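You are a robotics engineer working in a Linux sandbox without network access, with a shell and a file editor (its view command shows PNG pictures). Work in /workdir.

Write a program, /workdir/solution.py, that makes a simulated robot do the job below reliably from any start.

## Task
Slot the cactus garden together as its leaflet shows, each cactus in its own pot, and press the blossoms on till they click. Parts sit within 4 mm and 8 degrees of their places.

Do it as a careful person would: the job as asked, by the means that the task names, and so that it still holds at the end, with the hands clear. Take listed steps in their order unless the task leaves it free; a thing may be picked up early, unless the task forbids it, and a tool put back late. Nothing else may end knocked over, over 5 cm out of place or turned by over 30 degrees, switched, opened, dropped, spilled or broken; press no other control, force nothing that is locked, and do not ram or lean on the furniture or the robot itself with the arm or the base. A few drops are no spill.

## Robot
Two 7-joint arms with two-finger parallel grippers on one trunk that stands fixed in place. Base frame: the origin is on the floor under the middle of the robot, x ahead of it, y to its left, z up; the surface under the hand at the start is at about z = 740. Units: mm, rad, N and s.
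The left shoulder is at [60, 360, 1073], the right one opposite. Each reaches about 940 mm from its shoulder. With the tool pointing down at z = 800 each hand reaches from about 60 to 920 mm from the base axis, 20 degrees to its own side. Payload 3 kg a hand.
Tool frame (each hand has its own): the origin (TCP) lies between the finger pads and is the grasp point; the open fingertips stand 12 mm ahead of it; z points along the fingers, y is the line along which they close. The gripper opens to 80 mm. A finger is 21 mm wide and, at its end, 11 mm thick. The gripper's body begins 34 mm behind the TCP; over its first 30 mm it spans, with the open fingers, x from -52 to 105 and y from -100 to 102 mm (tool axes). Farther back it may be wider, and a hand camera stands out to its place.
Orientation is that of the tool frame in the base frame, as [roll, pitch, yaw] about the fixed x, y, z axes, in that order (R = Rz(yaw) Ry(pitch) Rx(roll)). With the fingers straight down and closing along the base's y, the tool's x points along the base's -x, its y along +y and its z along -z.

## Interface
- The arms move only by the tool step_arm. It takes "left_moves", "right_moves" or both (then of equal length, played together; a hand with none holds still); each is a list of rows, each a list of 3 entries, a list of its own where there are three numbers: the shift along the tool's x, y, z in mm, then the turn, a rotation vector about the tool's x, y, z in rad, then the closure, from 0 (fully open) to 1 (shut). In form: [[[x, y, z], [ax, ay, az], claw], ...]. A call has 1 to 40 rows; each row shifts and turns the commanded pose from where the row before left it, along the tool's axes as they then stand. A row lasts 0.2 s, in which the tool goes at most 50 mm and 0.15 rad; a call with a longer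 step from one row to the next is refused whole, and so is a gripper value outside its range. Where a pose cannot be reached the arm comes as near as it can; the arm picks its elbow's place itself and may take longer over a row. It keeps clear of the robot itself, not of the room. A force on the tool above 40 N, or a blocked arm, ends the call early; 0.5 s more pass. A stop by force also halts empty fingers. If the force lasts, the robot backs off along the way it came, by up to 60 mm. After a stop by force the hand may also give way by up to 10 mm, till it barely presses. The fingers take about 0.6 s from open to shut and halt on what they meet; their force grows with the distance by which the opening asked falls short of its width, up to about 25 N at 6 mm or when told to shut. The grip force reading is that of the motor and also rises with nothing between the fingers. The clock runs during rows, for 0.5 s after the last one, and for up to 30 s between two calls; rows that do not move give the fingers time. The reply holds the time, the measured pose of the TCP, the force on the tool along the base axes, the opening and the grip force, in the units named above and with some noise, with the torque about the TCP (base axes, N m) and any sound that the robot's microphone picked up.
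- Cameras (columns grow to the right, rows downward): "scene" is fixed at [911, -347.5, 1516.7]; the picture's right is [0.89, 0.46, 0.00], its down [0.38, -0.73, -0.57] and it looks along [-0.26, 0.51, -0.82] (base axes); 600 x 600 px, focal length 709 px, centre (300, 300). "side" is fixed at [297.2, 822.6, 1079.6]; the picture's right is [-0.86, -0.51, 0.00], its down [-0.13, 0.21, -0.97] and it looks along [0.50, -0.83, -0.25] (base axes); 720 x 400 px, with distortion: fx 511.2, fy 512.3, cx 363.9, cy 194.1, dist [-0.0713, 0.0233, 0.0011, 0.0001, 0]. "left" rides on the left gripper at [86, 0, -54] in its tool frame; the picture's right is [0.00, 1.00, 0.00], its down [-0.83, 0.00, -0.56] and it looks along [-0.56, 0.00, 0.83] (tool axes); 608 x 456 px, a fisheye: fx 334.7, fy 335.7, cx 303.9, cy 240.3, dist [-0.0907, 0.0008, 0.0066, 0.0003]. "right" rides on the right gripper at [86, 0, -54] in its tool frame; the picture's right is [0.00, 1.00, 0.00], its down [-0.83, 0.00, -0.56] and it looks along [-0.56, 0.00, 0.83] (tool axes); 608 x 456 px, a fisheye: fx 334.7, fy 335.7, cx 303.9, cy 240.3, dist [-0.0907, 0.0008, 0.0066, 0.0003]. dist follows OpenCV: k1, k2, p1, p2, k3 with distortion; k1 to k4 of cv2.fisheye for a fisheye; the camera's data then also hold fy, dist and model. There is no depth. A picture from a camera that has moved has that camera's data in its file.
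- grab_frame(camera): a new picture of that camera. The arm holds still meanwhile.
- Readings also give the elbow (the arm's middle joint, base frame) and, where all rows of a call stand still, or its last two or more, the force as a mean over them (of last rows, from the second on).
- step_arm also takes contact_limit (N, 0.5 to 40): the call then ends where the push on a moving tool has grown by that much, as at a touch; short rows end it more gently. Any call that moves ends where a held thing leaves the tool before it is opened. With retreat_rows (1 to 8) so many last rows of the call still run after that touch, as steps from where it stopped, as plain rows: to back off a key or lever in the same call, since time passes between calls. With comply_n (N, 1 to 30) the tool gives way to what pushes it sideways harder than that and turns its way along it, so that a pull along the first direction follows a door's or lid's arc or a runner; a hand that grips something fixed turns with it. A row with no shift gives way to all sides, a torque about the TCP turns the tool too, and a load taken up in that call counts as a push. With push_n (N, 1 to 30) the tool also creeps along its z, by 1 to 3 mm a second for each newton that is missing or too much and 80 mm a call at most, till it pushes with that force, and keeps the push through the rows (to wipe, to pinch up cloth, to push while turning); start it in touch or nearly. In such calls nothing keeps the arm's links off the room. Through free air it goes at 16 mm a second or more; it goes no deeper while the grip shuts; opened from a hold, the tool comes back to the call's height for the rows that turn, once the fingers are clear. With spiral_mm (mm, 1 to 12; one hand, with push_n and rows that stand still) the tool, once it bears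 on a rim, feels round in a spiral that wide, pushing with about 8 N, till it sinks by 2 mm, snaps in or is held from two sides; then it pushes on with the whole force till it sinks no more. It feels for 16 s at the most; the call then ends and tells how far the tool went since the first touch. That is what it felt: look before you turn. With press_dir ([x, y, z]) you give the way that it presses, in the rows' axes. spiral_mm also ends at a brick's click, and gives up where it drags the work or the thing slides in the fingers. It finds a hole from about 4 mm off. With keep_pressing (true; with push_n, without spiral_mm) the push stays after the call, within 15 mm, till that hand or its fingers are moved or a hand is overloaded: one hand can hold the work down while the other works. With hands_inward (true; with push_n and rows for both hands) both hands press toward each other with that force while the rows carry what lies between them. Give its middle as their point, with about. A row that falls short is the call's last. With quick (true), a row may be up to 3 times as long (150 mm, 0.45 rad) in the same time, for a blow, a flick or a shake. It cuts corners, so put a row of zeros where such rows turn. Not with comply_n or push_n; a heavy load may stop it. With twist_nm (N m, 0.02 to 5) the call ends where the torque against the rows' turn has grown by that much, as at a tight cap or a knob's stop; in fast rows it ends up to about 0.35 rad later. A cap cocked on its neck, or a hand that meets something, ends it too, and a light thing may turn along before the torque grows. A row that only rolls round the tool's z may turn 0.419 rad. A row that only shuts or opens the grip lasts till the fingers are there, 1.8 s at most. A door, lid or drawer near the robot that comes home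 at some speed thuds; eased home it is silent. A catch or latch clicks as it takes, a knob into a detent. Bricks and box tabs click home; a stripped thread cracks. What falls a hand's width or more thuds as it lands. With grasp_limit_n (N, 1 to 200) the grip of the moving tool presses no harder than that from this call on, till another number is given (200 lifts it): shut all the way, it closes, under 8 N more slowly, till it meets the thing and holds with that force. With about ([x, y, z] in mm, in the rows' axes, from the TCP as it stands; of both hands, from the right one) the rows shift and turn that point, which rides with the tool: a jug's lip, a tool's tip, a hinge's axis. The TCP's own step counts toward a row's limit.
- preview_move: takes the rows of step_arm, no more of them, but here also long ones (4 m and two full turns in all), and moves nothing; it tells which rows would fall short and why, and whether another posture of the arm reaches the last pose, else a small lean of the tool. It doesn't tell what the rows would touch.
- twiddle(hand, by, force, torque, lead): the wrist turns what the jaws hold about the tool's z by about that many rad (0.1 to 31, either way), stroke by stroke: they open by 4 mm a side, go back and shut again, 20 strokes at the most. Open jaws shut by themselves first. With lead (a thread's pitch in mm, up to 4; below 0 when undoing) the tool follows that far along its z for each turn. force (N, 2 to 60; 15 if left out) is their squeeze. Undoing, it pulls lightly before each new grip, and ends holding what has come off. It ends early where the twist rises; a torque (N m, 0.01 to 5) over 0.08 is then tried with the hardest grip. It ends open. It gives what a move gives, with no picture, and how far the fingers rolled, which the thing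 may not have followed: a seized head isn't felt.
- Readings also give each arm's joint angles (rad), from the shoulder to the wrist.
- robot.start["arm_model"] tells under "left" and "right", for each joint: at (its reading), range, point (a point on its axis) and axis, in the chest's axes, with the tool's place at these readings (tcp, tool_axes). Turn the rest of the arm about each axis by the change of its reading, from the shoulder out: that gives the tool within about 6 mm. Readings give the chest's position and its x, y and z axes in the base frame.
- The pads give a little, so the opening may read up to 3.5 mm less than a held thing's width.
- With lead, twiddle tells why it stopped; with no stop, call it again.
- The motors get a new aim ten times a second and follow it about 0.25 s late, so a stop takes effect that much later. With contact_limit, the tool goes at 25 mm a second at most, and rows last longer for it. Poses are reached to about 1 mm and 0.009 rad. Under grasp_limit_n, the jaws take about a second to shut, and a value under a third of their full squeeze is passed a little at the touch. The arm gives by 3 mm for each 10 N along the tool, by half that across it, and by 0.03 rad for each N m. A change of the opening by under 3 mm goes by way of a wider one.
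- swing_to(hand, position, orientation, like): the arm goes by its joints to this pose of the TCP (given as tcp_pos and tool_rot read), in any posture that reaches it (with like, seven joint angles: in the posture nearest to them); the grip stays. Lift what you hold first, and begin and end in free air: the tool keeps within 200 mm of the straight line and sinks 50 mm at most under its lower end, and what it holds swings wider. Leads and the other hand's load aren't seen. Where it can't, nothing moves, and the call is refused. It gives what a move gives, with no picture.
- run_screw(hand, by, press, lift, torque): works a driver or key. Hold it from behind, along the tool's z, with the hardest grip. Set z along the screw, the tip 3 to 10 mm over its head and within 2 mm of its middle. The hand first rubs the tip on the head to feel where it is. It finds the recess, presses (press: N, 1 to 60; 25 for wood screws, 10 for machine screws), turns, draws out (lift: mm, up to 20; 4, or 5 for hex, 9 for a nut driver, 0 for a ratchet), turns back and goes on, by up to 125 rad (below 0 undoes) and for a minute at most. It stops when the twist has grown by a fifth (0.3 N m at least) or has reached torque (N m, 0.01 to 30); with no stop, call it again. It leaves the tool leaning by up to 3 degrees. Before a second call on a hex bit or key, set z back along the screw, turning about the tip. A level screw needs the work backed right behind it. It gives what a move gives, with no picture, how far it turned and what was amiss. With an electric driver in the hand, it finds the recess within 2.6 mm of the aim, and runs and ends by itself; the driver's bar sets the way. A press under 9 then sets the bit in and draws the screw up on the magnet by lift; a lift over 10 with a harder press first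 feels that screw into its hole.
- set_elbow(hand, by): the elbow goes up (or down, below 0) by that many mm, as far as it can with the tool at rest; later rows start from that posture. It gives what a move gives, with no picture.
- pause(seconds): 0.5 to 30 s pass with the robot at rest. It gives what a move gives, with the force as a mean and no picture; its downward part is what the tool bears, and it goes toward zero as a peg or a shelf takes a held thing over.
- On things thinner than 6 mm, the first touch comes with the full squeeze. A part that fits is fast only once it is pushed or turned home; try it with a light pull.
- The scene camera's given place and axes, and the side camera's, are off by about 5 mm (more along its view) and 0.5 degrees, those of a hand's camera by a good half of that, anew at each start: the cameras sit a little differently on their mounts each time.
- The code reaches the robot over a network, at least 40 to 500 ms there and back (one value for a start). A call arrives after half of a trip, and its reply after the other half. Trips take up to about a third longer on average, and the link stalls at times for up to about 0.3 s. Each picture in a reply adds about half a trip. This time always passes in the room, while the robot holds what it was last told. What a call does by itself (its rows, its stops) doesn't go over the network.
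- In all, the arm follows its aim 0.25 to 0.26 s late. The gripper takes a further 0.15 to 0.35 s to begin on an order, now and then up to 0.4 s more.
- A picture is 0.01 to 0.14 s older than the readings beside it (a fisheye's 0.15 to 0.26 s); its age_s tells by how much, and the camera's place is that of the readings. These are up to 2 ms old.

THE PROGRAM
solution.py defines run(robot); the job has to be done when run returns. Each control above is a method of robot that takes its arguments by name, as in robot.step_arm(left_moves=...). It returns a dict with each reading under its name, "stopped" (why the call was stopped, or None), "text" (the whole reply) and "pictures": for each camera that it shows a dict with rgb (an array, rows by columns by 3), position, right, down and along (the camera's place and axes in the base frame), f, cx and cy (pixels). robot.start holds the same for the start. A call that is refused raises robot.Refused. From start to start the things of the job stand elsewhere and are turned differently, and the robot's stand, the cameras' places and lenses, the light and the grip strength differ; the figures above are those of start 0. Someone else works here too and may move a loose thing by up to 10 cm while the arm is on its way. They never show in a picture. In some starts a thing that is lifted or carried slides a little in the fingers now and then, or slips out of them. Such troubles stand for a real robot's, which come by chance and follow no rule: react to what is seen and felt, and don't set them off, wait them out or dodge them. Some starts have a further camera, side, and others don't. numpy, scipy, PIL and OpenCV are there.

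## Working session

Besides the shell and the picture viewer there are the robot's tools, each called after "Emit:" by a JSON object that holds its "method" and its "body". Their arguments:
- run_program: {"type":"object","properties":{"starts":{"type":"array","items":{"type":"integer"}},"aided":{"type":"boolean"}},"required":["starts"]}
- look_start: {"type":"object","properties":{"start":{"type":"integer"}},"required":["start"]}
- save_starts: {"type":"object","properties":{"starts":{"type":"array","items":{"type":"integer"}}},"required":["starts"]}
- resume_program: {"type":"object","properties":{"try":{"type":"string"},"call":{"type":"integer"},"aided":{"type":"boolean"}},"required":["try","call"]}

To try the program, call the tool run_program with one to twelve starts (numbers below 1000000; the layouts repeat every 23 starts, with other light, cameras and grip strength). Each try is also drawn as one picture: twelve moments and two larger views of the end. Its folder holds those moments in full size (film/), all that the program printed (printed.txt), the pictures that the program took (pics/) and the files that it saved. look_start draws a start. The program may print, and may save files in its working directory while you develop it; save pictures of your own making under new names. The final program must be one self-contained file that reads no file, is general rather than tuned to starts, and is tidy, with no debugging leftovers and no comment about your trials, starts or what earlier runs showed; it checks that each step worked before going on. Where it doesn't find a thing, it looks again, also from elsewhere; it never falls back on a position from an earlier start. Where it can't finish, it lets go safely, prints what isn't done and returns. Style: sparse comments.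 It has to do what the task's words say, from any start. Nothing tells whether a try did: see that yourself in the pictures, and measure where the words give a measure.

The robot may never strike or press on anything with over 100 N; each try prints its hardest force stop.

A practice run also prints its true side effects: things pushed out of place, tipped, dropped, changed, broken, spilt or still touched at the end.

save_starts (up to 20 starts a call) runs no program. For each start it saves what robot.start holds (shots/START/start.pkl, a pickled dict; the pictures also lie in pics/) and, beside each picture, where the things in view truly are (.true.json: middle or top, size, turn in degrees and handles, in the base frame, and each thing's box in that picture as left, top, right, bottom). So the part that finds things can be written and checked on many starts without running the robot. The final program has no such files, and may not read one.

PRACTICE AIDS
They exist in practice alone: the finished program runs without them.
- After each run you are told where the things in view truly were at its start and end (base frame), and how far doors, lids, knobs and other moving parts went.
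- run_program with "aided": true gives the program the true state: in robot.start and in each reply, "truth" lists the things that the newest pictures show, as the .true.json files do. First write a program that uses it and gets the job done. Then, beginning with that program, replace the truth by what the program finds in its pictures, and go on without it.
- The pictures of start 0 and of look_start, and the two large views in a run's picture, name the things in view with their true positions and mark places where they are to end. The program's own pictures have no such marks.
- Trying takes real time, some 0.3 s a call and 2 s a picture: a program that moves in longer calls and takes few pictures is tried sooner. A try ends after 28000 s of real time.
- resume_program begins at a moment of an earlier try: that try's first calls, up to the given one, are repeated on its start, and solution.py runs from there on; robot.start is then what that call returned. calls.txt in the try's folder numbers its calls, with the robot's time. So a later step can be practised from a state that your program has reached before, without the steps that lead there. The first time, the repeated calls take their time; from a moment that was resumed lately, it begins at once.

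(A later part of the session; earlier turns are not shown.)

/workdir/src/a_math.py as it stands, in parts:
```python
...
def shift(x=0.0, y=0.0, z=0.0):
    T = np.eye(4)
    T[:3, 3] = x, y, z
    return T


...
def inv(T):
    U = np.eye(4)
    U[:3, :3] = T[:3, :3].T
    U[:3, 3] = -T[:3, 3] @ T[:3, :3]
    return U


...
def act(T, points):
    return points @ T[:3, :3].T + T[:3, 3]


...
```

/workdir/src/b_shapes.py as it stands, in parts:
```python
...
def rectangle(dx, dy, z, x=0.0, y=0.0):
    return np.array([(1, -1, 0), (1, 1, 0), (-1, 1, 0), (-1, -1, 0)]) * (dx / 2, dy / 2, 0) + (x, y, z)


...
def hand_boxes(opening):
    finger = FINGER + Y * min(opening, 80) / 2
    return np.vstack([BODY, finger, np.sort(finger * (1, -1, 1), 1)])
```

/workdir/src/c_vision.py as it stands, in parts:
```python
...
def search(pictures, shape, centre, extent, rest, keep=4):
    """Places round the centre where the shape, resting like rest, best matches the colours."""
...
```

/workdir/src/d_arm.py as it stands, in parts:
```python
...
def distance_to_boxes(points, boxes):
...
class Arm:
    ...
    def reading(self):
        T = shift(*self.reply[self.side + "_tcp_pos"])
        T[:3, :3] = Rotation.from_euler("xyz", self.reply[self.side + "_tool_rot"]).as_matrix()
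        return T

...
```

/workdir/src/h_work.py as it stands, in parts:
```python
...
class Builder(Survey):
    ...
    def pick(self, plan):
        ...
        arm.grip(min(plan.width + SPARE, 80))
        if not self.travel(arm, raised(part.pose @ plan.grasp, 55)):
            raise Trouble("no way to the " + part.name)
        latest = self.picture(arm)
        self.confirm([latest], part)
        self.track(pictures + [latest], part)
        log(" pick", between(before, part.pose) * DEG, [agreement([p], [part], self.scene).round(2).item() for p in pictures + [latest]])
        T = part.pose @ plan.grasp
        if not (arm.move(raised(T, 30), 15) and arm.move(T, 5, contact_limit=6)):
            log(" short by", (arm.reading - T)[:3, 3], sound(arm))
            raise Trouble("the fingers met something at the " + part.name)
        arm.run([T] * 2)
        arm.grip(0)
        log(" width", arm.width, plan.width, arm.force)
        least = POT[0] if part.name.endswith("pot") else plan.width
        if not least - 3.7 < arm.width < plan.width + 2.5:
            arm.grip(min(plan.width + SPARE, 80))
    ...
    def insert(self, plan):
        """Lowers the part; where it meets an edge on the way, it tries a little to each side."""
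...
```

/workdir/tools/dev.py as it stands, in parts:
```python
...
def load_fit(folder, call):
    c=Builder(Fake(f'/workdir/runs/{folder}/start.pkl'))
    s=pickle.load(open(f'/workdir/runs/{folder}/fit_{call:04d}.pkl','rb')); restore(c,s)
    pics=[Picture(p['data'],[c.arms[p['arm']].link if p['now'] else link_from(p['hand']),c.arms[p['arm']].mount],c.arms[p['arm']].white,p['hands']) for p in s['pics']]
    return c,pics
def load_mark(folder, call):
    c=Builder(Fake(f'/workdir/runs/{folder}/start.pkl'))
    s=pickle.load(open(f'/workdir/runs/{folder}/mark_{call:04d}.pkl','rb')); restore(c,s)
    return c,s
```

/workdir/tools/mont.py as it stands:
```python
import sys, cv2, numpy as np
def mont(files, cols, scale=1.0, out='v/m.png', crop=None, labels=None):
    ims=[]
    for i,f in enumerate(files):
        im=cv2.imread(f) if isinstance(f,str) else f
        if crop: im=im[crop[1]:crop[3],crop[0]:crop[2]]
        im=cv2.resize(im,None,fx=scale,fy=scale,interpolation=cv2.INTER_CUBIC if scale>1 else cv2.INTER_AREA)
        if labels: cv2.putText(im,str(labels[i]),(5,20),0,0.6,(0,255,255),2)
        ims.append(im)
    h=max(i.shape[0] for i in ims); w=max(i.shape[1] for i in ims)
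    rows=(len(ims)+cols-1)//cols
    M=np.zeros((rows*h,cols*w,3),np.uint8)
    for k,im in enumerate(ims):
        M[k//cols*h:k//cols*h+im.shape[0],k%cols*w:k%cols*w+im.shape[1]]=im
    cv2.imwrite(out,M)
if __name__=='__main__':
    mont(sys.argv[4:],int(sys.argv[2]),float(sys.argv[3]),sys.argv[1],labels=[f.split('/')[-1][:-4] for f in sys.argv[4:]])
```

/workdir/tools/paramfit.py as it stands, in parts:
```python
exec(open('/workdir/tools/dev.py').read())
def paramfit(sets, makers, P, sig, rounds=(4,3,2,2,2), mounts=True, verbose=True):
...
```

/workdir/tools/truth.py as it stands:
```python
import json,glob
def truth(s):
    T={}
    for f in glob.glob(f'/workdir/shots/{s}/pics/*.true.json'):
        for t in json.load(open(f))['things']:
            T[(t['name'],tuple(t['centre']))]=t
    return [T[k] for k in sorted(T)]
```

```bash
cd /workdir/runs; cat 019_start1/log.txt | cut -c1-400 | head -12; for n in 2 5 10; do echo == $n; grep -v "^find\|^leaflet" 019_start$n/log.txt | cut -c1-230 | head -$((n==10?22:12)); done; echo; grep -v FIRST 019_start20/moves.txt | head -8;  grep -v FIRST 019_start12/moves.txt | grep orange
```

```text
leaflet [850.82  31.48 744.  ] -1.33 0.56
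leaflet [ 836.18 -597.57  744.  ] -1.33 0.24
leaflet [854.06  32.39 742.38] -0.35 0.45
leaflet [ 850.12 -605.8   742.38] -0.35 0.37
find fence block [0.3, 0.29, 0.27, 0.27] [716.15 236.63 738.17]
find fence [] None
find broad round [0.39, 0.36] [681.76 260.84 743.04]
find pegged tall [0.38, 0.23, 0.19] [ 703.89 -239.17  742.72]
find pegged paddle [0.35, 0.2] [ 701.29 -198.67  741.86]
find sign [0.35, 0.34, 0.26] [633.7  274.   750.77]
find blossom 1 [0.36, 0.36, 0.34, 0.31] [ 590.31 -209.24  760.57]
find blossom 2 [0.34, 0.31] [ 623.21 -166.47  760.36]
== 2
base [-0.7 -0.1 -0.5] 0.3; fence [-1.3 -0.3 -0.2] -0.1; broad round [-0.8  0.3 -0.6] 0.4; broad tall [-0.5 -0.7 -0.9] 0.3; broad paddle [-0.1 -0.2 -0.8] 0.5; pegged round [-1.7 -0.7 -0.5] -0.0; pegged tall [-1.6  0.2 -0.3] -0.3 ti
#30 surveyed t=44 cpu=19
blue pot r w67 t0 y-149 e0/0 r7,15 s16,34 c16 @[-36  68  16]/0
  agree [0.4]
  agree [0.53]
 pick [-0.61  0.41 -0.71 -0.2   0.31  0.06] [0.4, 0.54]
 short by [ 0.63 -0.01 12.39] 
TROUBLE the fingers met something at the blue pot
#39 trouble t=77 cpu=23
blue pot r w67 t0 y-149 e0/0 r6,15 s16,34 c17 @[-36  68  16]/0
  agree [0.43]
  agree [0.55]
== 5
base [ 0.1  0.1 -0.1] -0.1; fence [-0.2  0.6 -0. ] -0.5; broad round [ 0.6  0.5 -0.3] -0.0; broad tall [ 0.8  0.4 -0.2] -0.2; broad paddle [ 0.7  0.4 -0.4] 0.1; pegged round [-0.5 -0.4  0.1] -0.0; pegged tall [-0.6 -0.1  0.2] -0.4
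#30 surveyed t=48 cpu=20
blue pot r w67 t8 y0 e0/0 r7,14 s19,32 c12 @[-36  82  16]/-29
  agree [0.44]
  agree [0.57]
 pick [ 0.14 -0.05 -0.22  0.07 -0.52  0.03] [0.44, 0.58]
 short by [ 1.94 -0.19 13.7 ] 
TROUBLE the fingers met something at the blue pot
#39 trouble t=82 cpu=23
blue pot r w67 t8 y0 e0/0 r6,14 s20,32 c13 @[-36  82  16]/-29
  agree [0.45]
  agree [0.59]
== 10
refused it found no way there; nothing moved
refused it found no way there; nothing moved
refused it found no way there; nothing moved
base [-0.1 -0.4  0.4] -0.1; fence block [0.7 0.6 0.1] -0.4; fence [0.4 0.2 0.4] -0.4; broad round [0.8 0.5 0.1] 0.2; broad tall [-0.1 -0.1  0.2] 0.1; broad paddle [-0.2  0.1  0.2] 0.4; pegged round [-0.4  0.4  0.5] 0.2; pegged tal
#35 surveyed t=76 cpu=20
blue pot r w56 t0 y52 e0/0 r6,15 s10,33 c11 @[-36  68  16]/0
  agree [0.59]
  agree [0.59]
 pick [-0.22 -0.37  0.63  0.4   0.3   0.01] [0.59, 0.6]
 short by [ 0.61 -0.35  7.71] 
TROUBLE the fingers met something at the blue pot
#44 trouble t=112 cpu=23
blue pot r w53 t0 y-135 e0/0 r8,9 s3,24 c6
orange pot r w53 t15 y44 e0/0 r11,-11 s29,36 c3
cream pot r w53 t17 y-133 e9/3 r18,7 s57,24 c10
fence r w5 t0 y134 e0/0 r20,18 s25,53 c1
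SWING [-0.28 -0.    0.28  0.01 -0.01  0.01  0.  ] [0.61 0.18]
  agree [0.58]
  wide fence 0.44 0.49 [ 0.96 -0.74  0.21  0.12 -1.01 -0.24]
  agree [0.52]
 pick [-0.47 -0.4   0.06  0.15  0.01 -0.07] [0.62, 0.52]
 width 4.5 5.0 [ 1.  -0.1  0.4]

23 slotted block [656.0, -241.0, 753.0] yaw -90.0 tilt 0
33 slotted block [706.0, 220.0, 751.0] yaw -84.0 tilt 0
37 orange pot [924.0, 231.0, 756.0] yaw 173.0 tilt 0
38 orange pot [960.0, 226.0, 756.0] yaw 173.0 tilt 0
59 picket fence [602.0, -2.0, 805.0] yaw -92.0 tilt 0
60 picket fence [601.0, -3.0, 830.0] yaw -92.0 tilt 0
61 picket fence [752.0, 8.0, 811.0] yaw -90.0 tilt 0
65 picket fence [752.0, 9.0, 799.0] yaw -90.0 tilt 2
97 orange pot [796.0, 183.0, 756.0] yaw -99.0 tilt 0
159 orange pot [795.0, 183.0, 780.0] yaw -99.0 tilt 0
160 orange pot [795.0, 183.0, 806.0] yaw -99.0 tilt 0
162 orange pot [795.0, 183.0, 846.0] yaw -99.0 tilt 0
163 orange pot [704.0, 36.0, 847.0] yaw -89.0 tilt 1
164 orange pot [704.0, 35.0, 792.0] yaw -89.0 tilt 1
168 orange pot [703.0, 35.0, 777.0] yaw -90.0 tilt 1
173 orange pot [705.0, 37.0, 772.0] yaw -89.0 tilt 1
174 orange pot [704.0, 37.0, 766.0] yaw -89.0 tilt 0
```

```bash
cd /workdir/runs; grep -v "^leaflet" 019_start20/log.txt | cut -c1-200 | head -80
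```

```text
find fence block [0.37, 0.32, 0.3, 0.22] [600.36  -0.47 739.16]
find pegged paddle [0.34, 0.18, 0.17, 0.12] [ 704.61 -240.06  742.89]
find sign [0.37, 0.29, 0.23] [613.05 212.46 751.42]
find blossom 2 [0.37, 0.37] [ 592.68 -239.79  760.86]
base [ 0.7  0.6 -0.8] -0.2; fence [ 0.2  1.4 -0.6] -0.2; broad round [ 2.   1.5 -0.5] -0.6; broad tall [ 2.8  1.3 -1.1] -0.7; broad paddle [ 1.8  1.1 -1. ] -0.7; pegged round [-0.7  0.6 -0.7] 0.1; peg
#30 surveyed t=58 cpu=20
blue pot r w53 t7 y0 e0/0 r2,2 s28,21 c10
orange pot l w48 t7 y-97 e0/0 r0,8 s5,45 c35 @[-36   0  16]/0
  agree [0.53]
  agree [0.01]
  look for orange pot 0.04
  found orange pot [ -4.67 -77.37  -0.23  -0.21  -0.2    1.42]
TROUBLE the orange pot was not where it had been
#45 trouble t=109 cpu=25
orange pot NONE
cream pot r w53 t7 y0 e0/0 r3,2 s15,52 c9
fence l w5 t0 y-90 e0/0 r21,21 s58,21 c1
  agree [0.6]
  wide fence 0.56 0.6 [ 1.59  1.26 -0.05 -0.84  1.44 -0.26]
  agree [0.59]
 pick [ 0.29  0.91 -0.65 -0.01 -0.33  0.39] [0.62, 0.57]
 width 4.6 5.0 [-0.2  0.4 -0.5]
  then l w5 t0 y-90 e0/0 r30,21 s63,21 c0
  agree [0.47 0.5 ]
 slip [-0.8   0.66  1.65 -0.28 -0.02  0.13] off [-0.04 -1.48 29.86  0.06  0.2  -0.28] True
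  wide fence 0.48 0.55 [-0.61  0.96 -0.95 -0.34  0.41  0.58]
  agree [0.59 0.54]
 slip [-1.39  2.12 -0.2  -0.3   0.16  0.33] off [ 0.75 -1.21 18.57  1.95 -0.35 -0.3 ] True
#68 hover fence t=158 cpu=29
 insert [0. 0.] 0.21 True 
  agree [0.52]
 placed [ 0.14 -0.91 -0.22 -0.14 -0.31  0.19]
base [ 1.1  1.  -0.6] -0.2; fence [ 1.1  0.1 -0.9] 0.0
#74 fence done t=168 cpu=30
cream pot r w53 t7 y0 e0/0 r3,13 s15,52 c9
  agree [0.64]
  agree [0.76]
 pick [-0.21  0.62 -0.18  0.01 -0.27 -0.04] [0.64, 0.77]
 short by [-0.53  0.67  0.79] 
TROUBLE the fingers met something at the cream pot
#83 trouble t=190 cpu=32
cream pot r w53 t7 y0 e0/0 r4,13 s16,52 c8
  agree [0.65]
  agree [0.75]
 pick [-0.03 -0.08  0.3   0.    0.29 -0.05] [0.65, 0.76]
 width 52.0 53.0 [-0.1 -0.4 -0.2]
 in hand 52.0 [-0.1   0.79  0.34  0.61 -0.31 -0.12] [0.66 0.66 0.66 0.45 0.43]
  then r w53 t7 y0 e0/0 r30,13 s19,52 c0
  agree [0.66 0.59]
 slip [-0.01 -0.02  0.06 -0.09  0.04  0.16] off [ 0.31  0.43 25.75  0.01 -0.11 -0.28] True
  agree [0.67 0.58]
 slip [ 0.06 -0.03  0.   -0.07  0.09  0.14] off [ 0.02 -0.43 11.87  0.03 -0.02 -0.27] True
#107 hover cream pot t=233 cpu=35
 insert [0. 0.] 1.64 True 
  agree [0.77]
 placed [-0.57  0.61  0.15  0.2   0.24 -0.19]
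base [ 1.8  0.1 -1.2] -0.1; cream pot [ 1.2  0.7 -0.9] -0.2
#113 cream pot done t=240 cpu=35
blue pot r w53 t8 y0 e0/0 r18,7 s28,21 c4
  agree [0.56]
  agree [0.55]
 pick [ 0.86  0.44 -0.09 -0.43 -0.15 -0.26] [0.57, 0.56]
 width 52.0 53.0 [-0.3 -0.4 -0.1]
 in hand 52.0 [ 0.31  0.49 -0.11  0.09  0.61 -0.8 ] [0.65 0.64 0.62 0.41 0.36]
  then r w53 t8 y0 e0/0 r30,5 s30,23 c2
  agree [0.62 0.58]
 slip [-0.28  0.03  0.15 -0.33  0.11 -0.34] off [ 2.02 -0.14 25.41  0.28  0.17  0.59] True
  agree [0.61 0.59]
 slip [-0.24  0.04  0.12 -0.25  0.12 -0.29] off [ 2.91  2.72 17.48  1.7  -0.86 -0.23] True
#137 hover blue pot t=286 cpu=38
 insert [0. 0.] 18.66 True 
 insert [1.3 0. ] 19.96 True 
 insert [-1.3  0. ] 19.95 True 
 insert [0.  1.3] 8.06 True 
 insert [ 0.  -1.3] 7.74 True 
 insert [1.3 1.3] 8.07 True 
 insert [-1.3 -1.3] 6.73 True 
 insert [ 1.3 -1.3] 7.35 True 
 insert [-1.3  1.3] 7.06 True 
TROUBLE the blue pot won't go in
```

```bash
cd /workdir; export OMP_NUM_THREADS=1; cat > /tmp/p7.py <<'E'
exec(open('/workdir/tools/dev.py').read())
import re
def replies(run):
    L=open(f'/workdir/runs/{run}/replies.txt').read().split('\n')
    return {int(L[i].split()[0]):(L[i],L[i+1]) for i in range(0,len(L)-1,2)}
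def vec(t,k): return np.array(json.loads(re.search(k+r': (\[[^\]]*\])',t).group(1)))
for run in sys.argv[1:]:
    R=replies(run); fits=sorted(int(f[-8:-4]) for f in glob.glob(f'/workdir/runs/{run}/fit_*.pkl')); n=0
    for k,(h,t) in R.items():
        if 'contact_limit' in h and 'stopped' in t:
            side='left' if ' L ' in h else 'right'
            c,_=load_fit(run,max(f for f in fits if f<k)); arm=c.arms[side=='right']
            T=shift(*vec(t,side+'_tcp_pos')); T[:3,:3]=Rotation.from_euler('xyz',vec(t,side+'_tool_rot')).as_matrix()
            w=float(re.search(side+r'_gripper_width: ([\d.]+)',t).group(1)); out=[]
            for th in c.scene:
                if th is arm.held: continue
                P=act(inv(T)@th.pose,th.shape.hull); P=P[np.linalg.norm(P,axis=1)<200]
                if not len(P): continue
                d=np.array([distance_to_boxes(p[None],hand_boxes(w)) for p in P]); i=d.argmin()
                if d[i]<9: out.append('%s %.1f at %s'%(th.name,d[i],P[i].round()))
            if out: print(run,k,'w%.0f'%w,'; '.join(out)); n+=1
            if n>=5: break
E
python3 /tmp/p7.py 019_start2 019_start5 019_start10 019_start20 019_start12; sed -n '/^38 /,+1p' runs/019_start2/replies.txt | cut -c1-1200; python3 - <<'E'
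import cv2,sys,glob
sys.path.insert(0,'/workdir/tools')
from mont import mont
f=sorted(glob.glob('/workdir/runs/019_start20/pics/*_left.png'))
print([x[-12:-9] for x in f][:20])
import numpy as np
ims=[np.clip(cv2.imread(x)*1.3,0,255).astype(np.uint8) for x in f[9:13]]
mont(ims,2,1,'/workdir/v/a.png')
E
```

```text
019_start2 39 w77 blue pot 4.1 at [ 7. 34.  8.]
019_start2 51 w77 pegged round 7.4 at [ 76. -29. -46.]; blue pot 2.9 at [ 5. 36.  8.]
019_start2 63 w77 blue pot 3.5 at [ -6. -35.  12.]
019_start2 76 w77 pegged round 7.6 at [ 77. -30. -47.]; blue pot 3.0 at [ 6. 36. 11.]
019_start2 87 w77 blue pot 4.2 at [ -7. -34.   8.]
019_start5 39 w77 blue pot 3.1 at [ 9. 35.  8.]
019_start5 50 w77 blue pot 4.0 at [ 9. 34.  9.]
019_start5 60 w77 pegged round 7.9 at [ 29. -73. -34.]; blue pot 4.0 at [ -6. -35.   9.]
019_start5 70 w77 pegged round 7.5 at [ 28. -74. -34.]; blue pot 3.4 at [ -6. -35.   9.]
019_start5 81 w77 pegged round 7.9 at [ 29. -72. -35.]; blue pot 4.2 at [ 8. 34. 12.]
019_start10 44 w66 pegged tall 6.9 at [ 69.  29. -51.]; blue pot 4.4 at [ 9. 29.  4.]
019_start10 147 w52 pegged round 6.9 at [ 22.  87. -27.]
019_start20 83 w63 fence 8.9 at [ 30. -66. -44.]; blue pot 5.4 at [ -3. -55.   2.]; cream pot 4.3 at [ -7. -27.   3.]
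019_start20 139 w52 broad paddle 9.0 at [-30.  97. -31.]
019_start20 140 w52 broad paddle 8.7 at [-29.  97. -30.]
019_start20 141 w52 broad paddle 8.7 at [-29.  98. -30.]
019_start20 142 w52 broad paddle 8.1 at [-29. 104. -34.]
019_start12 87 w52 base 8.0 at [  8. -40.  20.]
019_start12 121 w52 pegged round 7.8 at [  -9. -107.  -28.]
019_start12 145 w63 fence 8.5 at [  29. -102.  -33.]; orange pot 3.9 at [-8. 28.  2.]
019_start12 408 w24 broad tall 8.3 at [-2. -5. 16.]; pegged tall 6.4 at [-2. -8. 17.]
019_start12 437 w24 pegged paddle 6.5 at [ 4.  8. 17.]
38 step_arm R n=4 {}
   t: 74.8 | left_tcp_pos: [424.7, 423.3, 1013.8] | left_tool_rot: [-3.141, -0.001, -2.967] | left_force: [0.1, -0.7, -0.1] | left_mean force: [-0.11, 0.04, 0.43] | left_torque: [0.01, -0.03, 0.05] | left_gripper_width: 80.0 | left_finger_force: 0.0 | left_joint angles: [-0.145, -0.478, -0.03, 2.71, -0.014, 0.909, 0.012] | left_elbow: [-13.4, 350.2, 1392.4] | right_tcp_pos: [808.6, -147.8, 796.9] | right_tool_rot: [3.139, -0.002, -2.698] | right_force: [0.8, -0.4, -0.4] | right_mean force: [0.23, 0.18, -0.43] | right_torque: [0.01, -0.01, 0.0] | right_gripper_width: 76.9 | right_finger_force: 0.1 | right_joint angles: [0.298, 1.121, -0.038, 1.005, 0.044, 1.021, -0.185] | right_elbow: [368.8, -268.2, 1135.6] | right joints allow a turn about the tool's z of: [2.443, -3.665] | chest position: [-0.3, -0.4, 1073.8] | chest axes: [[1.0, 0.0, 0.0], [0.0, 1.0, 0.0], [0.0, 0.0, 1.0]]
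['000', '004', '006', '009', '011', '014', '016', '019', '044', '049', '053', '055', '058', '063', '069', '081', '084', '092', '127', '130']
```

View /workdir/v/a.png

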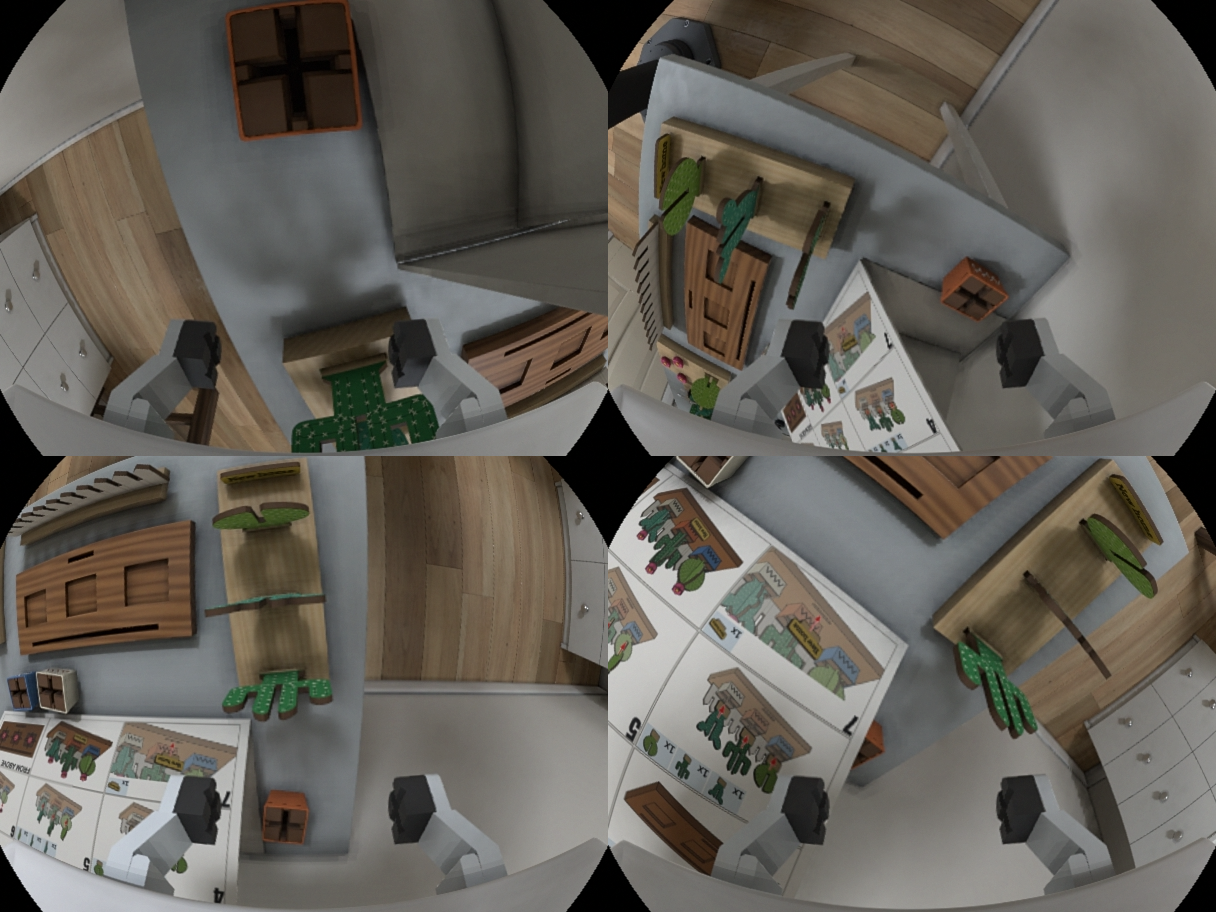

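```bash
cd /workdir; export OMP_NUM_THREADS=1; cat > /tmp/p8.py <<'E'
exec(open('/tmp/p7.py').read().split('for run in')[0])
def at(run,k):
    R=replies(run); h,t=R[k]; fits=sorted(int(f[-8:-4]) for f in glob.glob(f'/workdir/runs/{run}/fit_*.pkl'))
    side='left' if ' L ' in h else 'right'
    c,_=load_fit(run,max(f for f in fits if f<k))
    T=shift(*vec(t,side+'_tcp_pos')); T[:3,:3]=Rotation.from_euler('xyz',vec(t,side+'_tool_rot')).as_matrix()
    print(run,k,side,'F',vec(t,side+'_force'),'tq',vec(t,side+'_torque'),re.search(r'stopped: ([^|]*)',t).group(1)[:330])
    for th in c.scene:
        if 'pot' in th.name: continue
        P=act(inv(T)@th.pose,th.shape.hull); P=P[(P[:,0]>-62)&(P[:,0]<120)&(abs(P[:,1])<112)&(P[:,2]<-24)&(P[:,2]>-110)]
        if len(P):
            P=P[np.argsort(P[:,0])]; print('   ',th.name,[tuple(int(round(x)) for x in p) for p in P[::len(P)//12+1]])
for run,k in (('019_start2',39),('019_start2',51),('019_start2',63),('019_start5',39),('019_start5',60),('019_start10',44),('019_start20',83),('019_start20',139),('019_start12',145)): at(run,k)
E
python3 /tmp/p8.py
```

```text
Traceback (most recent call last):
  File "/tmp/p8.py", line 13, in <module>
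    for run,k in (('019_start2',39),('019_start2',51),('019_start2',63),('019_start5',39),('019_start5',60),('019_start10',44),('019_start20',83),('019_start20',139),('019_start12',145)): at(run,k)
                                                                                                                                                                                            ~~^^^^^^^
  File "/tmp/p8.py", line 7, in at
    print(run,k,side,'F',vec(t,side+'_force'),'tq',vec(t,side+'_torque'),re.search(r'stopped: ([^|]*)',t).group(1)[:330])
                                                                         ^^^^^^^^^^^^^^^^^^^^^^^^^^^^^^^^^^^^^^
AttributeError: 'NoneType' object has no attribute 'group'
```

```bash
cd /workdir; export OMP_NUM_THREADS=1; sed -n '/^39 /,+1p' runs/019_start2/replies.txt | tr '|' '\n' | grep -v "^ left\|^ right\|chest"; sed -i "s/,re.search(r'stopped: (\[^|\]\*)',t).group(1)\[:330\])/)/" /tmp/p8.py; python3 /tmp/p8.py
```

```text
39 step_arm R n=6 {'contact_limit': 6}
   t: 76.6 
 stopped in row 6 (right hand): the force on the tool changed by as much as was asked; the commanded pose now lies on the row's line, as far along as the tool got
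019_start2 39 right F [0.6 0.5 2. ] tq [-0.07  0.    0.01]
    leaflet 0 [(-61, -111, -58), (-60, -97, -46), (-60, -110, -31), (-58, -110, -44), (-56, -109, -48), (-55, -95, -36), (-53, -107, -34), (-50, -106, -36), (-45, -104, -27)]
    pegged round [(30, -53, -27), (36, -56, -39), (42, -53, -35), (47, -45, -31), (53, -48, -27), (57, -46, -46), (60, -45, -42), (64, -43, -42), (69, -35, -31), (74, -38, -27), (79, -31, -31), (85, -28, -32)]
    pegged tall [(92, -111, -88), (96, -110, -72), (98, -109, -76), (101, -110, -24), (104, -107, -48), (106, -111, -64), (108, -106, -36), (111, -104, -60), (113, -108, -60), (115, -102, -56), (117, -107, -40), (119, -100, -65)]
    pegged paddle [(53, -110, -36), (61, -109, -26), (68, -97, -32), (72, -101, -46), (77, -89, -35), (80, -93, -27), (83, -84, -39), (86, -81, -43), (90, -85, -35), (94, -81, -50), (101, -68, -27), (107, -70, -26)]
019_start2 51 right F [0.8 0.  1.1] tq [-0.02 -0.03 -0.02]
    leaflet 0 [(-62, -110, -59), (-61, -96, -47), (-60, -70, -26), (-59, -108, -45), (-58, -82, -25), (-56, -107, -47), (-55, -80, -27), (-53, -93, -25), (-50, -105, -37), (-48, -104, -25), (-45, -102, -27)]
    pegged round [(29, -51, -31), (35, -54, -40), (41, -51, -39), (46, -43, -47), (52, -46, -51), (56, -44, -35), (59, -42, -47), (63, -41, -39), (67, -33, -47), (73, -36, -51), (78, -28, -39), (84, -26, -32)]
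    pegged tall [(85, -112, -77), (89, -112, -41), (93, -110, -89), (97, -109, -33), (100, -107, -41), (102, -111, -34), (104, -105, -37), (106, -109, -50), (109, -107, -50), (112, -106, -58), (114, -99, -57), (117, -97, -65)]
    pegged paddle [(53, -108, -37), (59, -109, -37), (65, -103, -33), (71, -92, -45), (74, -96, -37), (78, -85, -62), (81, -89, -64), (83, -87, -68), (89, -76, -28), (92, -73, -46), (97, -76, -41), (104, -63, -40)]
019_start2 63 right F [ 0.9 -0.7 -0.3] tq [-0.03  0.01  0.03]
    leaflet 0 [(-60, -112, -58), (-59, -85, -37), (-59, -112, -33), (-57, -98, -35), (-55, -110, -49), (-54, -96, -37), (-52, -109, -36), (-50, -107, -39), (-49, -94, -27), (-44, -105, -29)]
    pegged round [(30, -54, -32), (36, -57, -32), (41, -49, -28), (46, -52, -36), (51, -44, -44), (56, -41, -56), (59, -42, -63), (63, -44, -60), (67, -42, -36), (72, -34, -43), (78, -37, -43), (83, -29, -37)]
    pegged tall [(89, -112, -90), (94, -112, -54), (98, -111, -38), (101, -109, -42), (104, -107, -56), (105, -108, -27), (107, -112, -50), (110, -110, -46), (112, -104, -50), (114, -108, -46), (116, -102, -42), (118, -107, -36)]
    pegged paddle [(54, -110, -38), (63, -102, -25), (68, -97, -46), (72, -101, -37), (78, -89, -25), (81, -86, -41), (84, -84, -37), (87, -81, -45), (90, -85, -37), (95, -74, -40), (100, -69, -24), (105, -65, -41)]
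019_start5 39 right F [-0.5 -0.3  0.7] tq [-0.05  0.02  0.  ]
    leaflet 0 [(-62, -109, -46), (-61, -96, -36), (-61, -83, -26), (-58, -108, -34), (-55, -107, -37), (-55, -93, -26), (-51, -105, -25), (-49, -104, -27)]
    pegged round [(32, -71, -34), (37, -74, -34), (43, -67, -27), (49, -69, -28), (54, -60, -56), (57, -65, -45), (61, -62, -62), (66, -60, -58), (71, -54, -35), (76, -57, -36), (82, -54, -48), (88, -46, -41)]
    pegged paddle [(44, -112, -40), (58, -111, -34), (63, -110, -27), (67, -105, -63), (71, -100, -28), (75, -101, -73), (78, -95, -57), (83, -100, -42), (87, -92, -46), (92, -90, -39), (98, -88, -35), (104, -85, -38)]
019_start5 60 right F [0.4 0.7 2.2] tq [-0.12  0.05  0.03]
    leaflet 0 [(-61, -109, -35), (-61, -96, -25), (-58, -107, -37), (-58, -94, -27), (-55, -106, -26), (-52, -104, -28)]
    pegged round [(29, -73, -34), (34, -70, -47), (41, -68, -28), (46, -71, -28), (51, -62, -65), (55, -67, -45), (58, -61, -30), (63, -57, -46), (68, -60, -51), (74, -59, -36), (79, -51, -36), (85, -48, -39)]
    pegged paddle [(44, -112, -45), (57, -112, -43), (61, -103, -61), (66, -107, -60), (69, -104, -76), (72, -99, -53), (76, -99, -25), (80, -100, -62), (85, -94, -42), (89, -93, -35), (95, -96, -32), (102, -92, -41)]
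019_start10 44 right F [-0.1  0.6 -0.7] tq [ 0.    0.03 -0.01]
    pegged round [(29, 106, -26), (31, 101, -27), (34, 102, -30), (38, 109, -47), (40, 109, -41), (44, 105, -51), (46, 106, -33), (48, 112, -41), (50, 107, -54), (57, 109, -33), (60, 110, -33), (64, 111, -26)]
    pegged tall [(49, 29, -63), (54, 25, -64), (62, 28, -68), (69, 33, -26), (73, 31, -64), (79, 39, -91), (83, 40, -90), (87, 40, -71), (92, 37, -72), (96, 37, -60), (104, 40, -64), (111, 41, -56)]
    pegged paddle [(36, 64, -39), (44, 61, -29), (52, 69, -31), (57, 65, -51), (63, 72, -47), (68, 68, -27), (72, 69, -31), (76, 71, -27), (80, 72, -55), (86, 79, -43), (92, 75, -25), (99, 77, -39)]
019_start20 83 right F [0.2 0.2 0.5] tq [-0.01  0.06 -0.02]
    fence [(30, -66, -44), (34, -42, -37), (37, -60, -37), (39, -4, -37), (41, 11, -34), (44, 29, -31), (46, 40, -24), (48, 63, -32), (50, 93, -46), (52, 56, -32), (54, 77, -40), (58, 101, -33)]
019_start20 139 right F [-0.1  0.1  0.6] tq [ 0.21 -0.06  0.02]
    broad round [(32, 96, -30), (32, 102, -32), (32, 90, -25), (32, 106, -32), (33, 98, -24), (34, 105, -24), (37, 101, -33), (37, 101, -33), (37, 89, -25), (38, 93, -25), (38, 105, -29), (39, 109, -25)]
    broad paddle [(-35, 89, -32), (-35, 86, -28), (-34, 93, -28), (-34, 101, -28), (-33, 85, -29), (-32, 85, -25), (-30, 93, -33), (-30, 97, -31), (-29, 100, -30), (-28, 103, -26)]
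019_start12 145 left F [-0.1  0.1 -0.4] tq [0.   0.01 0.03]
    fence [(28, -108, -30), (31, -90, -29), (33, -77, -30), (35, -100, -29), (36, -92, -26), (37, -53, -26), (39, -39, -36), (40, -65, -33), (42, -55, -29), (44, -39, -38)]
    broad tall [(40, 70, -32), (42, 77, -40), (43, 85, -32), (45, 92, -55), (46, 96, -44), (47, 100, -72), (48, 104, -48), (49, 108, -60), (49, 112, -64), (51, 95, -52), (52, 102, -65), (53, 106, -80)]
    broad paddle [(103, 55, -59), (106, 67, -63), (108, 75, -59), (109, 83, -44), (111, 66, -47), (112, 69, -27), (112, 95, -47), (113, 78, -32), (114, 81, -55), (115, 110, -36), (117, 93, -24), (118, 97, -52)]
```

```bash
cd /workdir; export OMP_NUM_THREADS=1; cat > /tmp/p9.py <<'E'
exec(open('/tmp/p7.py').read().split('for run in')[0])
im=np.full((640,1500,3),255,np.uint8)
def px(a,z,o): return (int(o+a*4),int(560+z*4))
def boxes(o,ax,col):
    for b in hand_boxes(50): cv2.rectangle(im,px(b[0,ax],b[0,2],o),px(b[1,ax],b[1,2],o),col,1)
boxes(280,0,(200,200,200)); boxes(980,1,(200,200,200))
for run in sys.argv[1:]:
    R=replies(run); fits=sorted(int(f[-8:-4]) for f in glob.glob(f'/workdir/runs/{run}/fit_*.pkl')); last=None
    for k,(h,t) in R.items():
        hit='contact_limit\': 6' in h and 'stopped in' in t
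        free=h.split()[1]=='step_arm' and ' n=1 ' in h
        if not (hit or free) or k<fits[0]: continue
        side='left' if ' L ' in h else 'right'
        c,_=load_mark(run,fits[0]) if 0 else load_fit(run,max(f for f in fits if f<k)); arm=c.arms[side=='right']
        T=shift(*vec(t,side+'_tcp_pos')); T[:3,:3]=Rotation.from_euler('xyz',vec(t,side+'_tool_rot')).as_matrix()
        if T[2,3]>900: continue
        P=np.vstack([act(inv(T)@th.pose,th.shape.hull) for th in c.scene if th is not arm.held])
        P=P[P[:,2]<-15]
        col=(0,0,255) if hit else (0,130,0)
        for p in P[(abs(P[:,1])<98)&(abs(P[:,1])>30)&(abs(P[:,0])<48)]: cv2.circle(im,px(p[0],p[2],280),1 if hit else 2,col,-1)
        for p in P[(abs(P[:,1])<=30)&(abs(P[:,0])<118)&(P[:,0]>-66)&~hit]: cv2.circle(im,px(p[0],p[2],280),2,(255,100,0),-1)
        for p in P[(abs(P[:,0])<25)&(abs(P[:,1])<125)]: cv2.circle(im,px(p[1],p[2],980),1 if hit else 2,col,-1)
cv2.imwrite('/workdir/v/a.png',im)
E
python3 /tmp/p9.py 017_start0 019_start12 019_start2 019_start5 019_start10 019_start20; grep -A12 "^sign" runs/019_start12/log.txt | cut -c1-200; sed -n '/blue pot r w53 t0 y-135/,$p' runs/019_start10/log.txt | grep -v agree | tail -42 | cut -c1-170 | head -34
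```

```text
sign l w66 t53 y179 e0/0 r4,2 s43,38 c12
  agree [0.45]
  agree [0.55]
 pick [-1.29  0.56 -0.11  0.24 -1.   -0.05] [0.44, 0.55]
 width 65.3 66 [ 0.3  0.9 -0.2]
  then l w66 t53 y179 e0/0 r30,2 s43,38 c6
  agree [0.39 0.42]
 slip [ 0.47  0.   -0.19 -0.03  0.04  0.01] off [ 1.87 -0.73 30.23 -0.16 -0.07 -0.78] True
  agree [0.36 0.41]
 slip [ 0.51  0.   -0.21 -0.01 -0.03 -0.  ] off [-0.49 -0.42 14.85 -0.01  0.11 -0.33] True
#466 hover sign t=766 cpu=90
 insert [0. 0.] 10.68 True 
 insert [0.6 0. ] 9.88 True 
#217 trouble t=383 cpu=46
orange pot r w53 t15 y45 e0/0 r10,10 s29,36 c4
refused it found no way there; nothing moved
refused it found no way there; nothing moved
refused it found no way there; nothing moved
refused it found no way there; nothing moved
refused it found no way there; nothing moved
refused it found no way there; nothing moved
refused it found no way there; nothing moved
refused it found no way there; nothing moved
refused it found no way there; nothing moved
TROUBLE no way to the orange pot
#233 trouble t=402 cpu=48
orange pot r w53 t15 y45 e0/0 r10,10 s29,36 c4
refused it found no way there; nothing moved
refused it found no way there; nothing moved
refused it found no way there; nothing moved
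refused it found no way there; nothing moved
refused it found no way there; nothing moved
refused it found no way there; nothing moved
TROUBLE no way to the orange pot
#245 trouble t=415 cpu=49
orange pot r w53 t15 y45 e0/0 r10,10 s28,36 c4
refused it found no way there; nothing moved
refused it found no way there; nothing moved
refused it found no way there; nothing moved
refused it found no way there; nothing moved
refused it found no way there; nothing moved
refused it found no way there; nothing moved
TROUBLE no way to the orange pot
#257 trouble t=429 cpu=51
Traceback (most recent call last):
  File "solution.py", line 1667, in run
    c.build()/tmp/p9.py:21: DeprecationWarning: Bitwise inversion '~' on bool is deprecated and will be removed in Python 3.16. This returns the bitwise inversion of the underlying int object and is usually not what you expect from negating a bool. Use the 'not' operator for boolean negation or ~int(x) if you really want the bitwise inversion of the underlying int.
```

View /workdir/v/a.png

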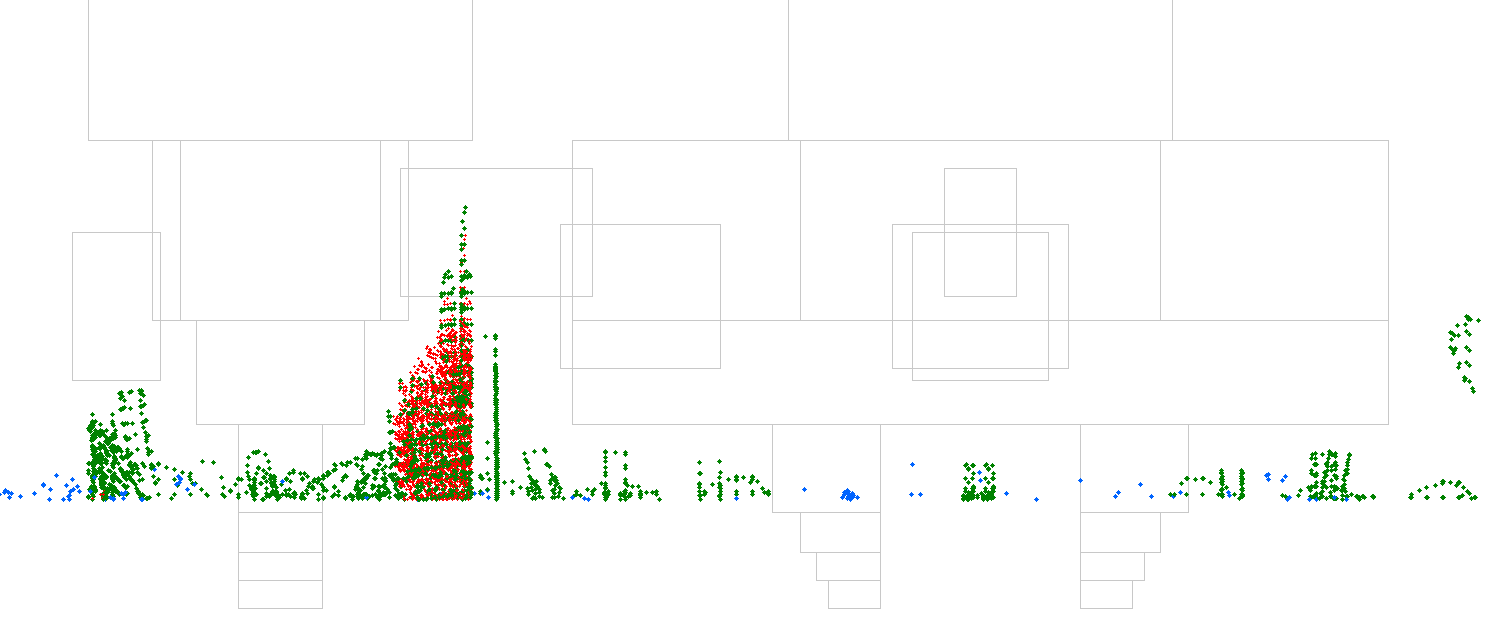

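```bash
cd /workdir; export OMP_NUM_THREADS=1; grep -A14 "^sign" runs/019_start12/log.txt | tail -3 | cut -c1-200;  tail -4 runs/019_start12/log.txt | cut -c1-200; sed -n '1,40p;196,222p' runs/019_start10/calls.txt | cut -c1-150 | awk '{printf "%s; ", $0}'; echo; grep -A1 "^2[01][0-9] swing" runs/019_start10/replies.txt | grep -v "^--" | sed 's/left_force.*left_joint/left_joint/; s/right_force.*right_joint/right_joint/; s/| chest.*//' | cut -c1-700 | tail -8
```

```text
 insert [0.6 0. ] 9.88 True 
 insert [-0.6 -0. ] 1.18 True 
  agree [0.35]
  agree [0.35]
 placed [-0.2  -0.08 -0.01  0.    0.03  0.37]
base [-0.8 -0.7  0.7] 0.2; sign [ 0.  -0.9  0.2] 0.6
#474 sign done t=777 cpu=91
1 2.2 s swing_to; 2 5.0 s swing_to; 3 5.4 s grab_frame; 4 8.6 s swing_to; 5 9.0 s grab_frame; 6 12.7 s swing_to; 7 13.1 s grab_frame; 8 15.8 s swing_to; 9 17.5 s swing_to; 10 19.2 s swing_to; 11 27.9 s swing_to; 12 29.3 s swing_to; 13 29.6 s grab_frame; 14 37.2 s swing_to; 15 37.6 s grab_frame; 16 45.0 s swing_to; 17 45.4 s grab_frame; 18 51.2 s swing_to; 19 54.9 s swing_to; 20 55.2 s grab_frame; 21 57.2 s swing_to; 22 57.6 s grab_frame; 23 61.7 s swing_to; 24 62.1 s grab_frame; 25 65.0 s swing_to; 26 65.3 s grab_frame; 27 68.9 s swing_to; 28 69.3 s grab_frame; 29 72.1 s swing_to; 30 72.4 s grab_frame; 31 76.1 s swing_to; 32 76.5 s grab_frame; 33 97.9 s step_arm; 34 101.6 s swing_to; 35 102.0 s grab_frame; 36 103.8 s step_arm; 37 106.4 s swing_to; 38 107.5 s swing_to; 39 107.8 s grab_frame; 40 110.0 s step_arm; 
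205 swing_to  n=0 {'hand': 'right', 'position': [520.5692143598712, 39.487859710431906, 960.0], 'orientation': [3.136419702419771, 0.2370097769207482, -1.7461658234516872], 'like': [0.6152384548414574, 0.24759649432072986, 0.07895735300618237, 2.1028913549168164, 0.23584876845655045, 0.6268541022970017, -0.8860853266331659]}
   t: 371.8 | left_tcp_pos: [380.2, 175.1, 1013.4] | left_tool_rot: [3.139, 0.0, 2.615] | left_joint angles: [0.499, -0.476, 0.028, 2.71, 0.012, 0.908, -0.01] | left_elbow: [-3.6, 391.6, 1393.0] | right_tcp_pos: [519.9, 39.8, 959.5] | right_tool_rot: [3.139, 0.236, -1.746] | right_joint angles: [0.578, 0.246, 0.119, 2.107, 0.218, 0.625, -0.874] | right_elbow: [187.8, -264.1, 1360.8] 
209 swing_to  n=0 {'hand': 'right', 'position': [520.3684500519099, 39.58150179730235, 1040.0], 'orientation': [3.137193875754635, 0.23670688756860248, -1.7461157907563667], 'like': [0.734735356756179, 0.13395139880987184, -0.05293150996104106, 2.0335477031120055, 0.22799692427938714, 0.8096249216268333, -0.857318090452261]}
   t: 374.4 | left_tcp_pos: [380.2, 174.6, 1013.4] | left_tool_rot: [3.139, 0.0, 2.615] | left_joint angles: [0.499, -0.476, 0.028, 2.71, 0.012, 0.908, -0.01] | left_elbow: [-3.6, 391.6, 1393.0] | right_tcp_pos: [520.5, 38.8, 1040.1] | right_tool_rot: [3.139, 0.238, -1.746] | right_joint angles: [0.649, 0.131, 0.035, 2.037, 0.213, 0.806, -0.848] | right_elbow: [157.0, -282.2, 1376.8] 
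211 swing_to  n=0 {'hand': 'right', 'position': [493.65319205242594, -113.16048825820776, 884.1861668160898], 'orientation': [3.136034380543143, 0.6209820556905763, -1.7463291010036948], 'like': [0.5853862615420827, 0.15396781924926786, -0.11086615079425677, 2.4678095120351973, 1.3681971780099833, 0.5119708708587242, -2.1518437185929646]}
   t: 377.6 | left_tcp_pos: [380.3, 174.7, 1013.4] | left_tool_rot: [3.139, 0.0, 2.615] | left_joint angles: [0.499, -0.476, 0.028, 2.71, 0.012, 0.908, -0.01] | left_elbow: [-3.6, 391.6, 1393.0] | right_tcp_pos: [493.9, -113.1, 883.9] | right_tool_rot: [3.138, 0.622, -1.747] | right_joint angles: [0.497, 0.15, -0.023, 2.471, 1.358, 0.499, -2.149] | right_elbow: [172.4, -301.1, 1370.5] 
216 swing_to  n=0 {'hand': 'right', 'position': [493.7280011416334, -113.1326744440288, 1080.0], 'orientation': [3.136424803443094, 0.6208587392696971, -1.7466521248254703], 'like': [0.4412070144987825, -0.2728307864727488, -0.033430022740735726, 2.457328705438777, 0.7798319240400453, 0.7525384745405223, -1.5189645226130652]}
   t: 383.4 | left_tcp_pos: [380.1, 174.6, 1013.4] | left_tool_rot: [3.139, 0.0, 2.615] | left_joint angles: [0.499, -0.476, 0.028, 2.709, 0.012, 0.908, -0.01] | left_elbow: [-3.6, 391.6, 1393.0] | right_tcp_pos: [493.9, -112.5, 1080.0] | right_tool_rot: [3.133, 0.621, -1.749] | right_joint angles: [0.426, -0.276, -0.023, 2.456, 0.78, 0.759, -1.518] | right_elbow: [53.7, -365.9, 1401.7] 
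```

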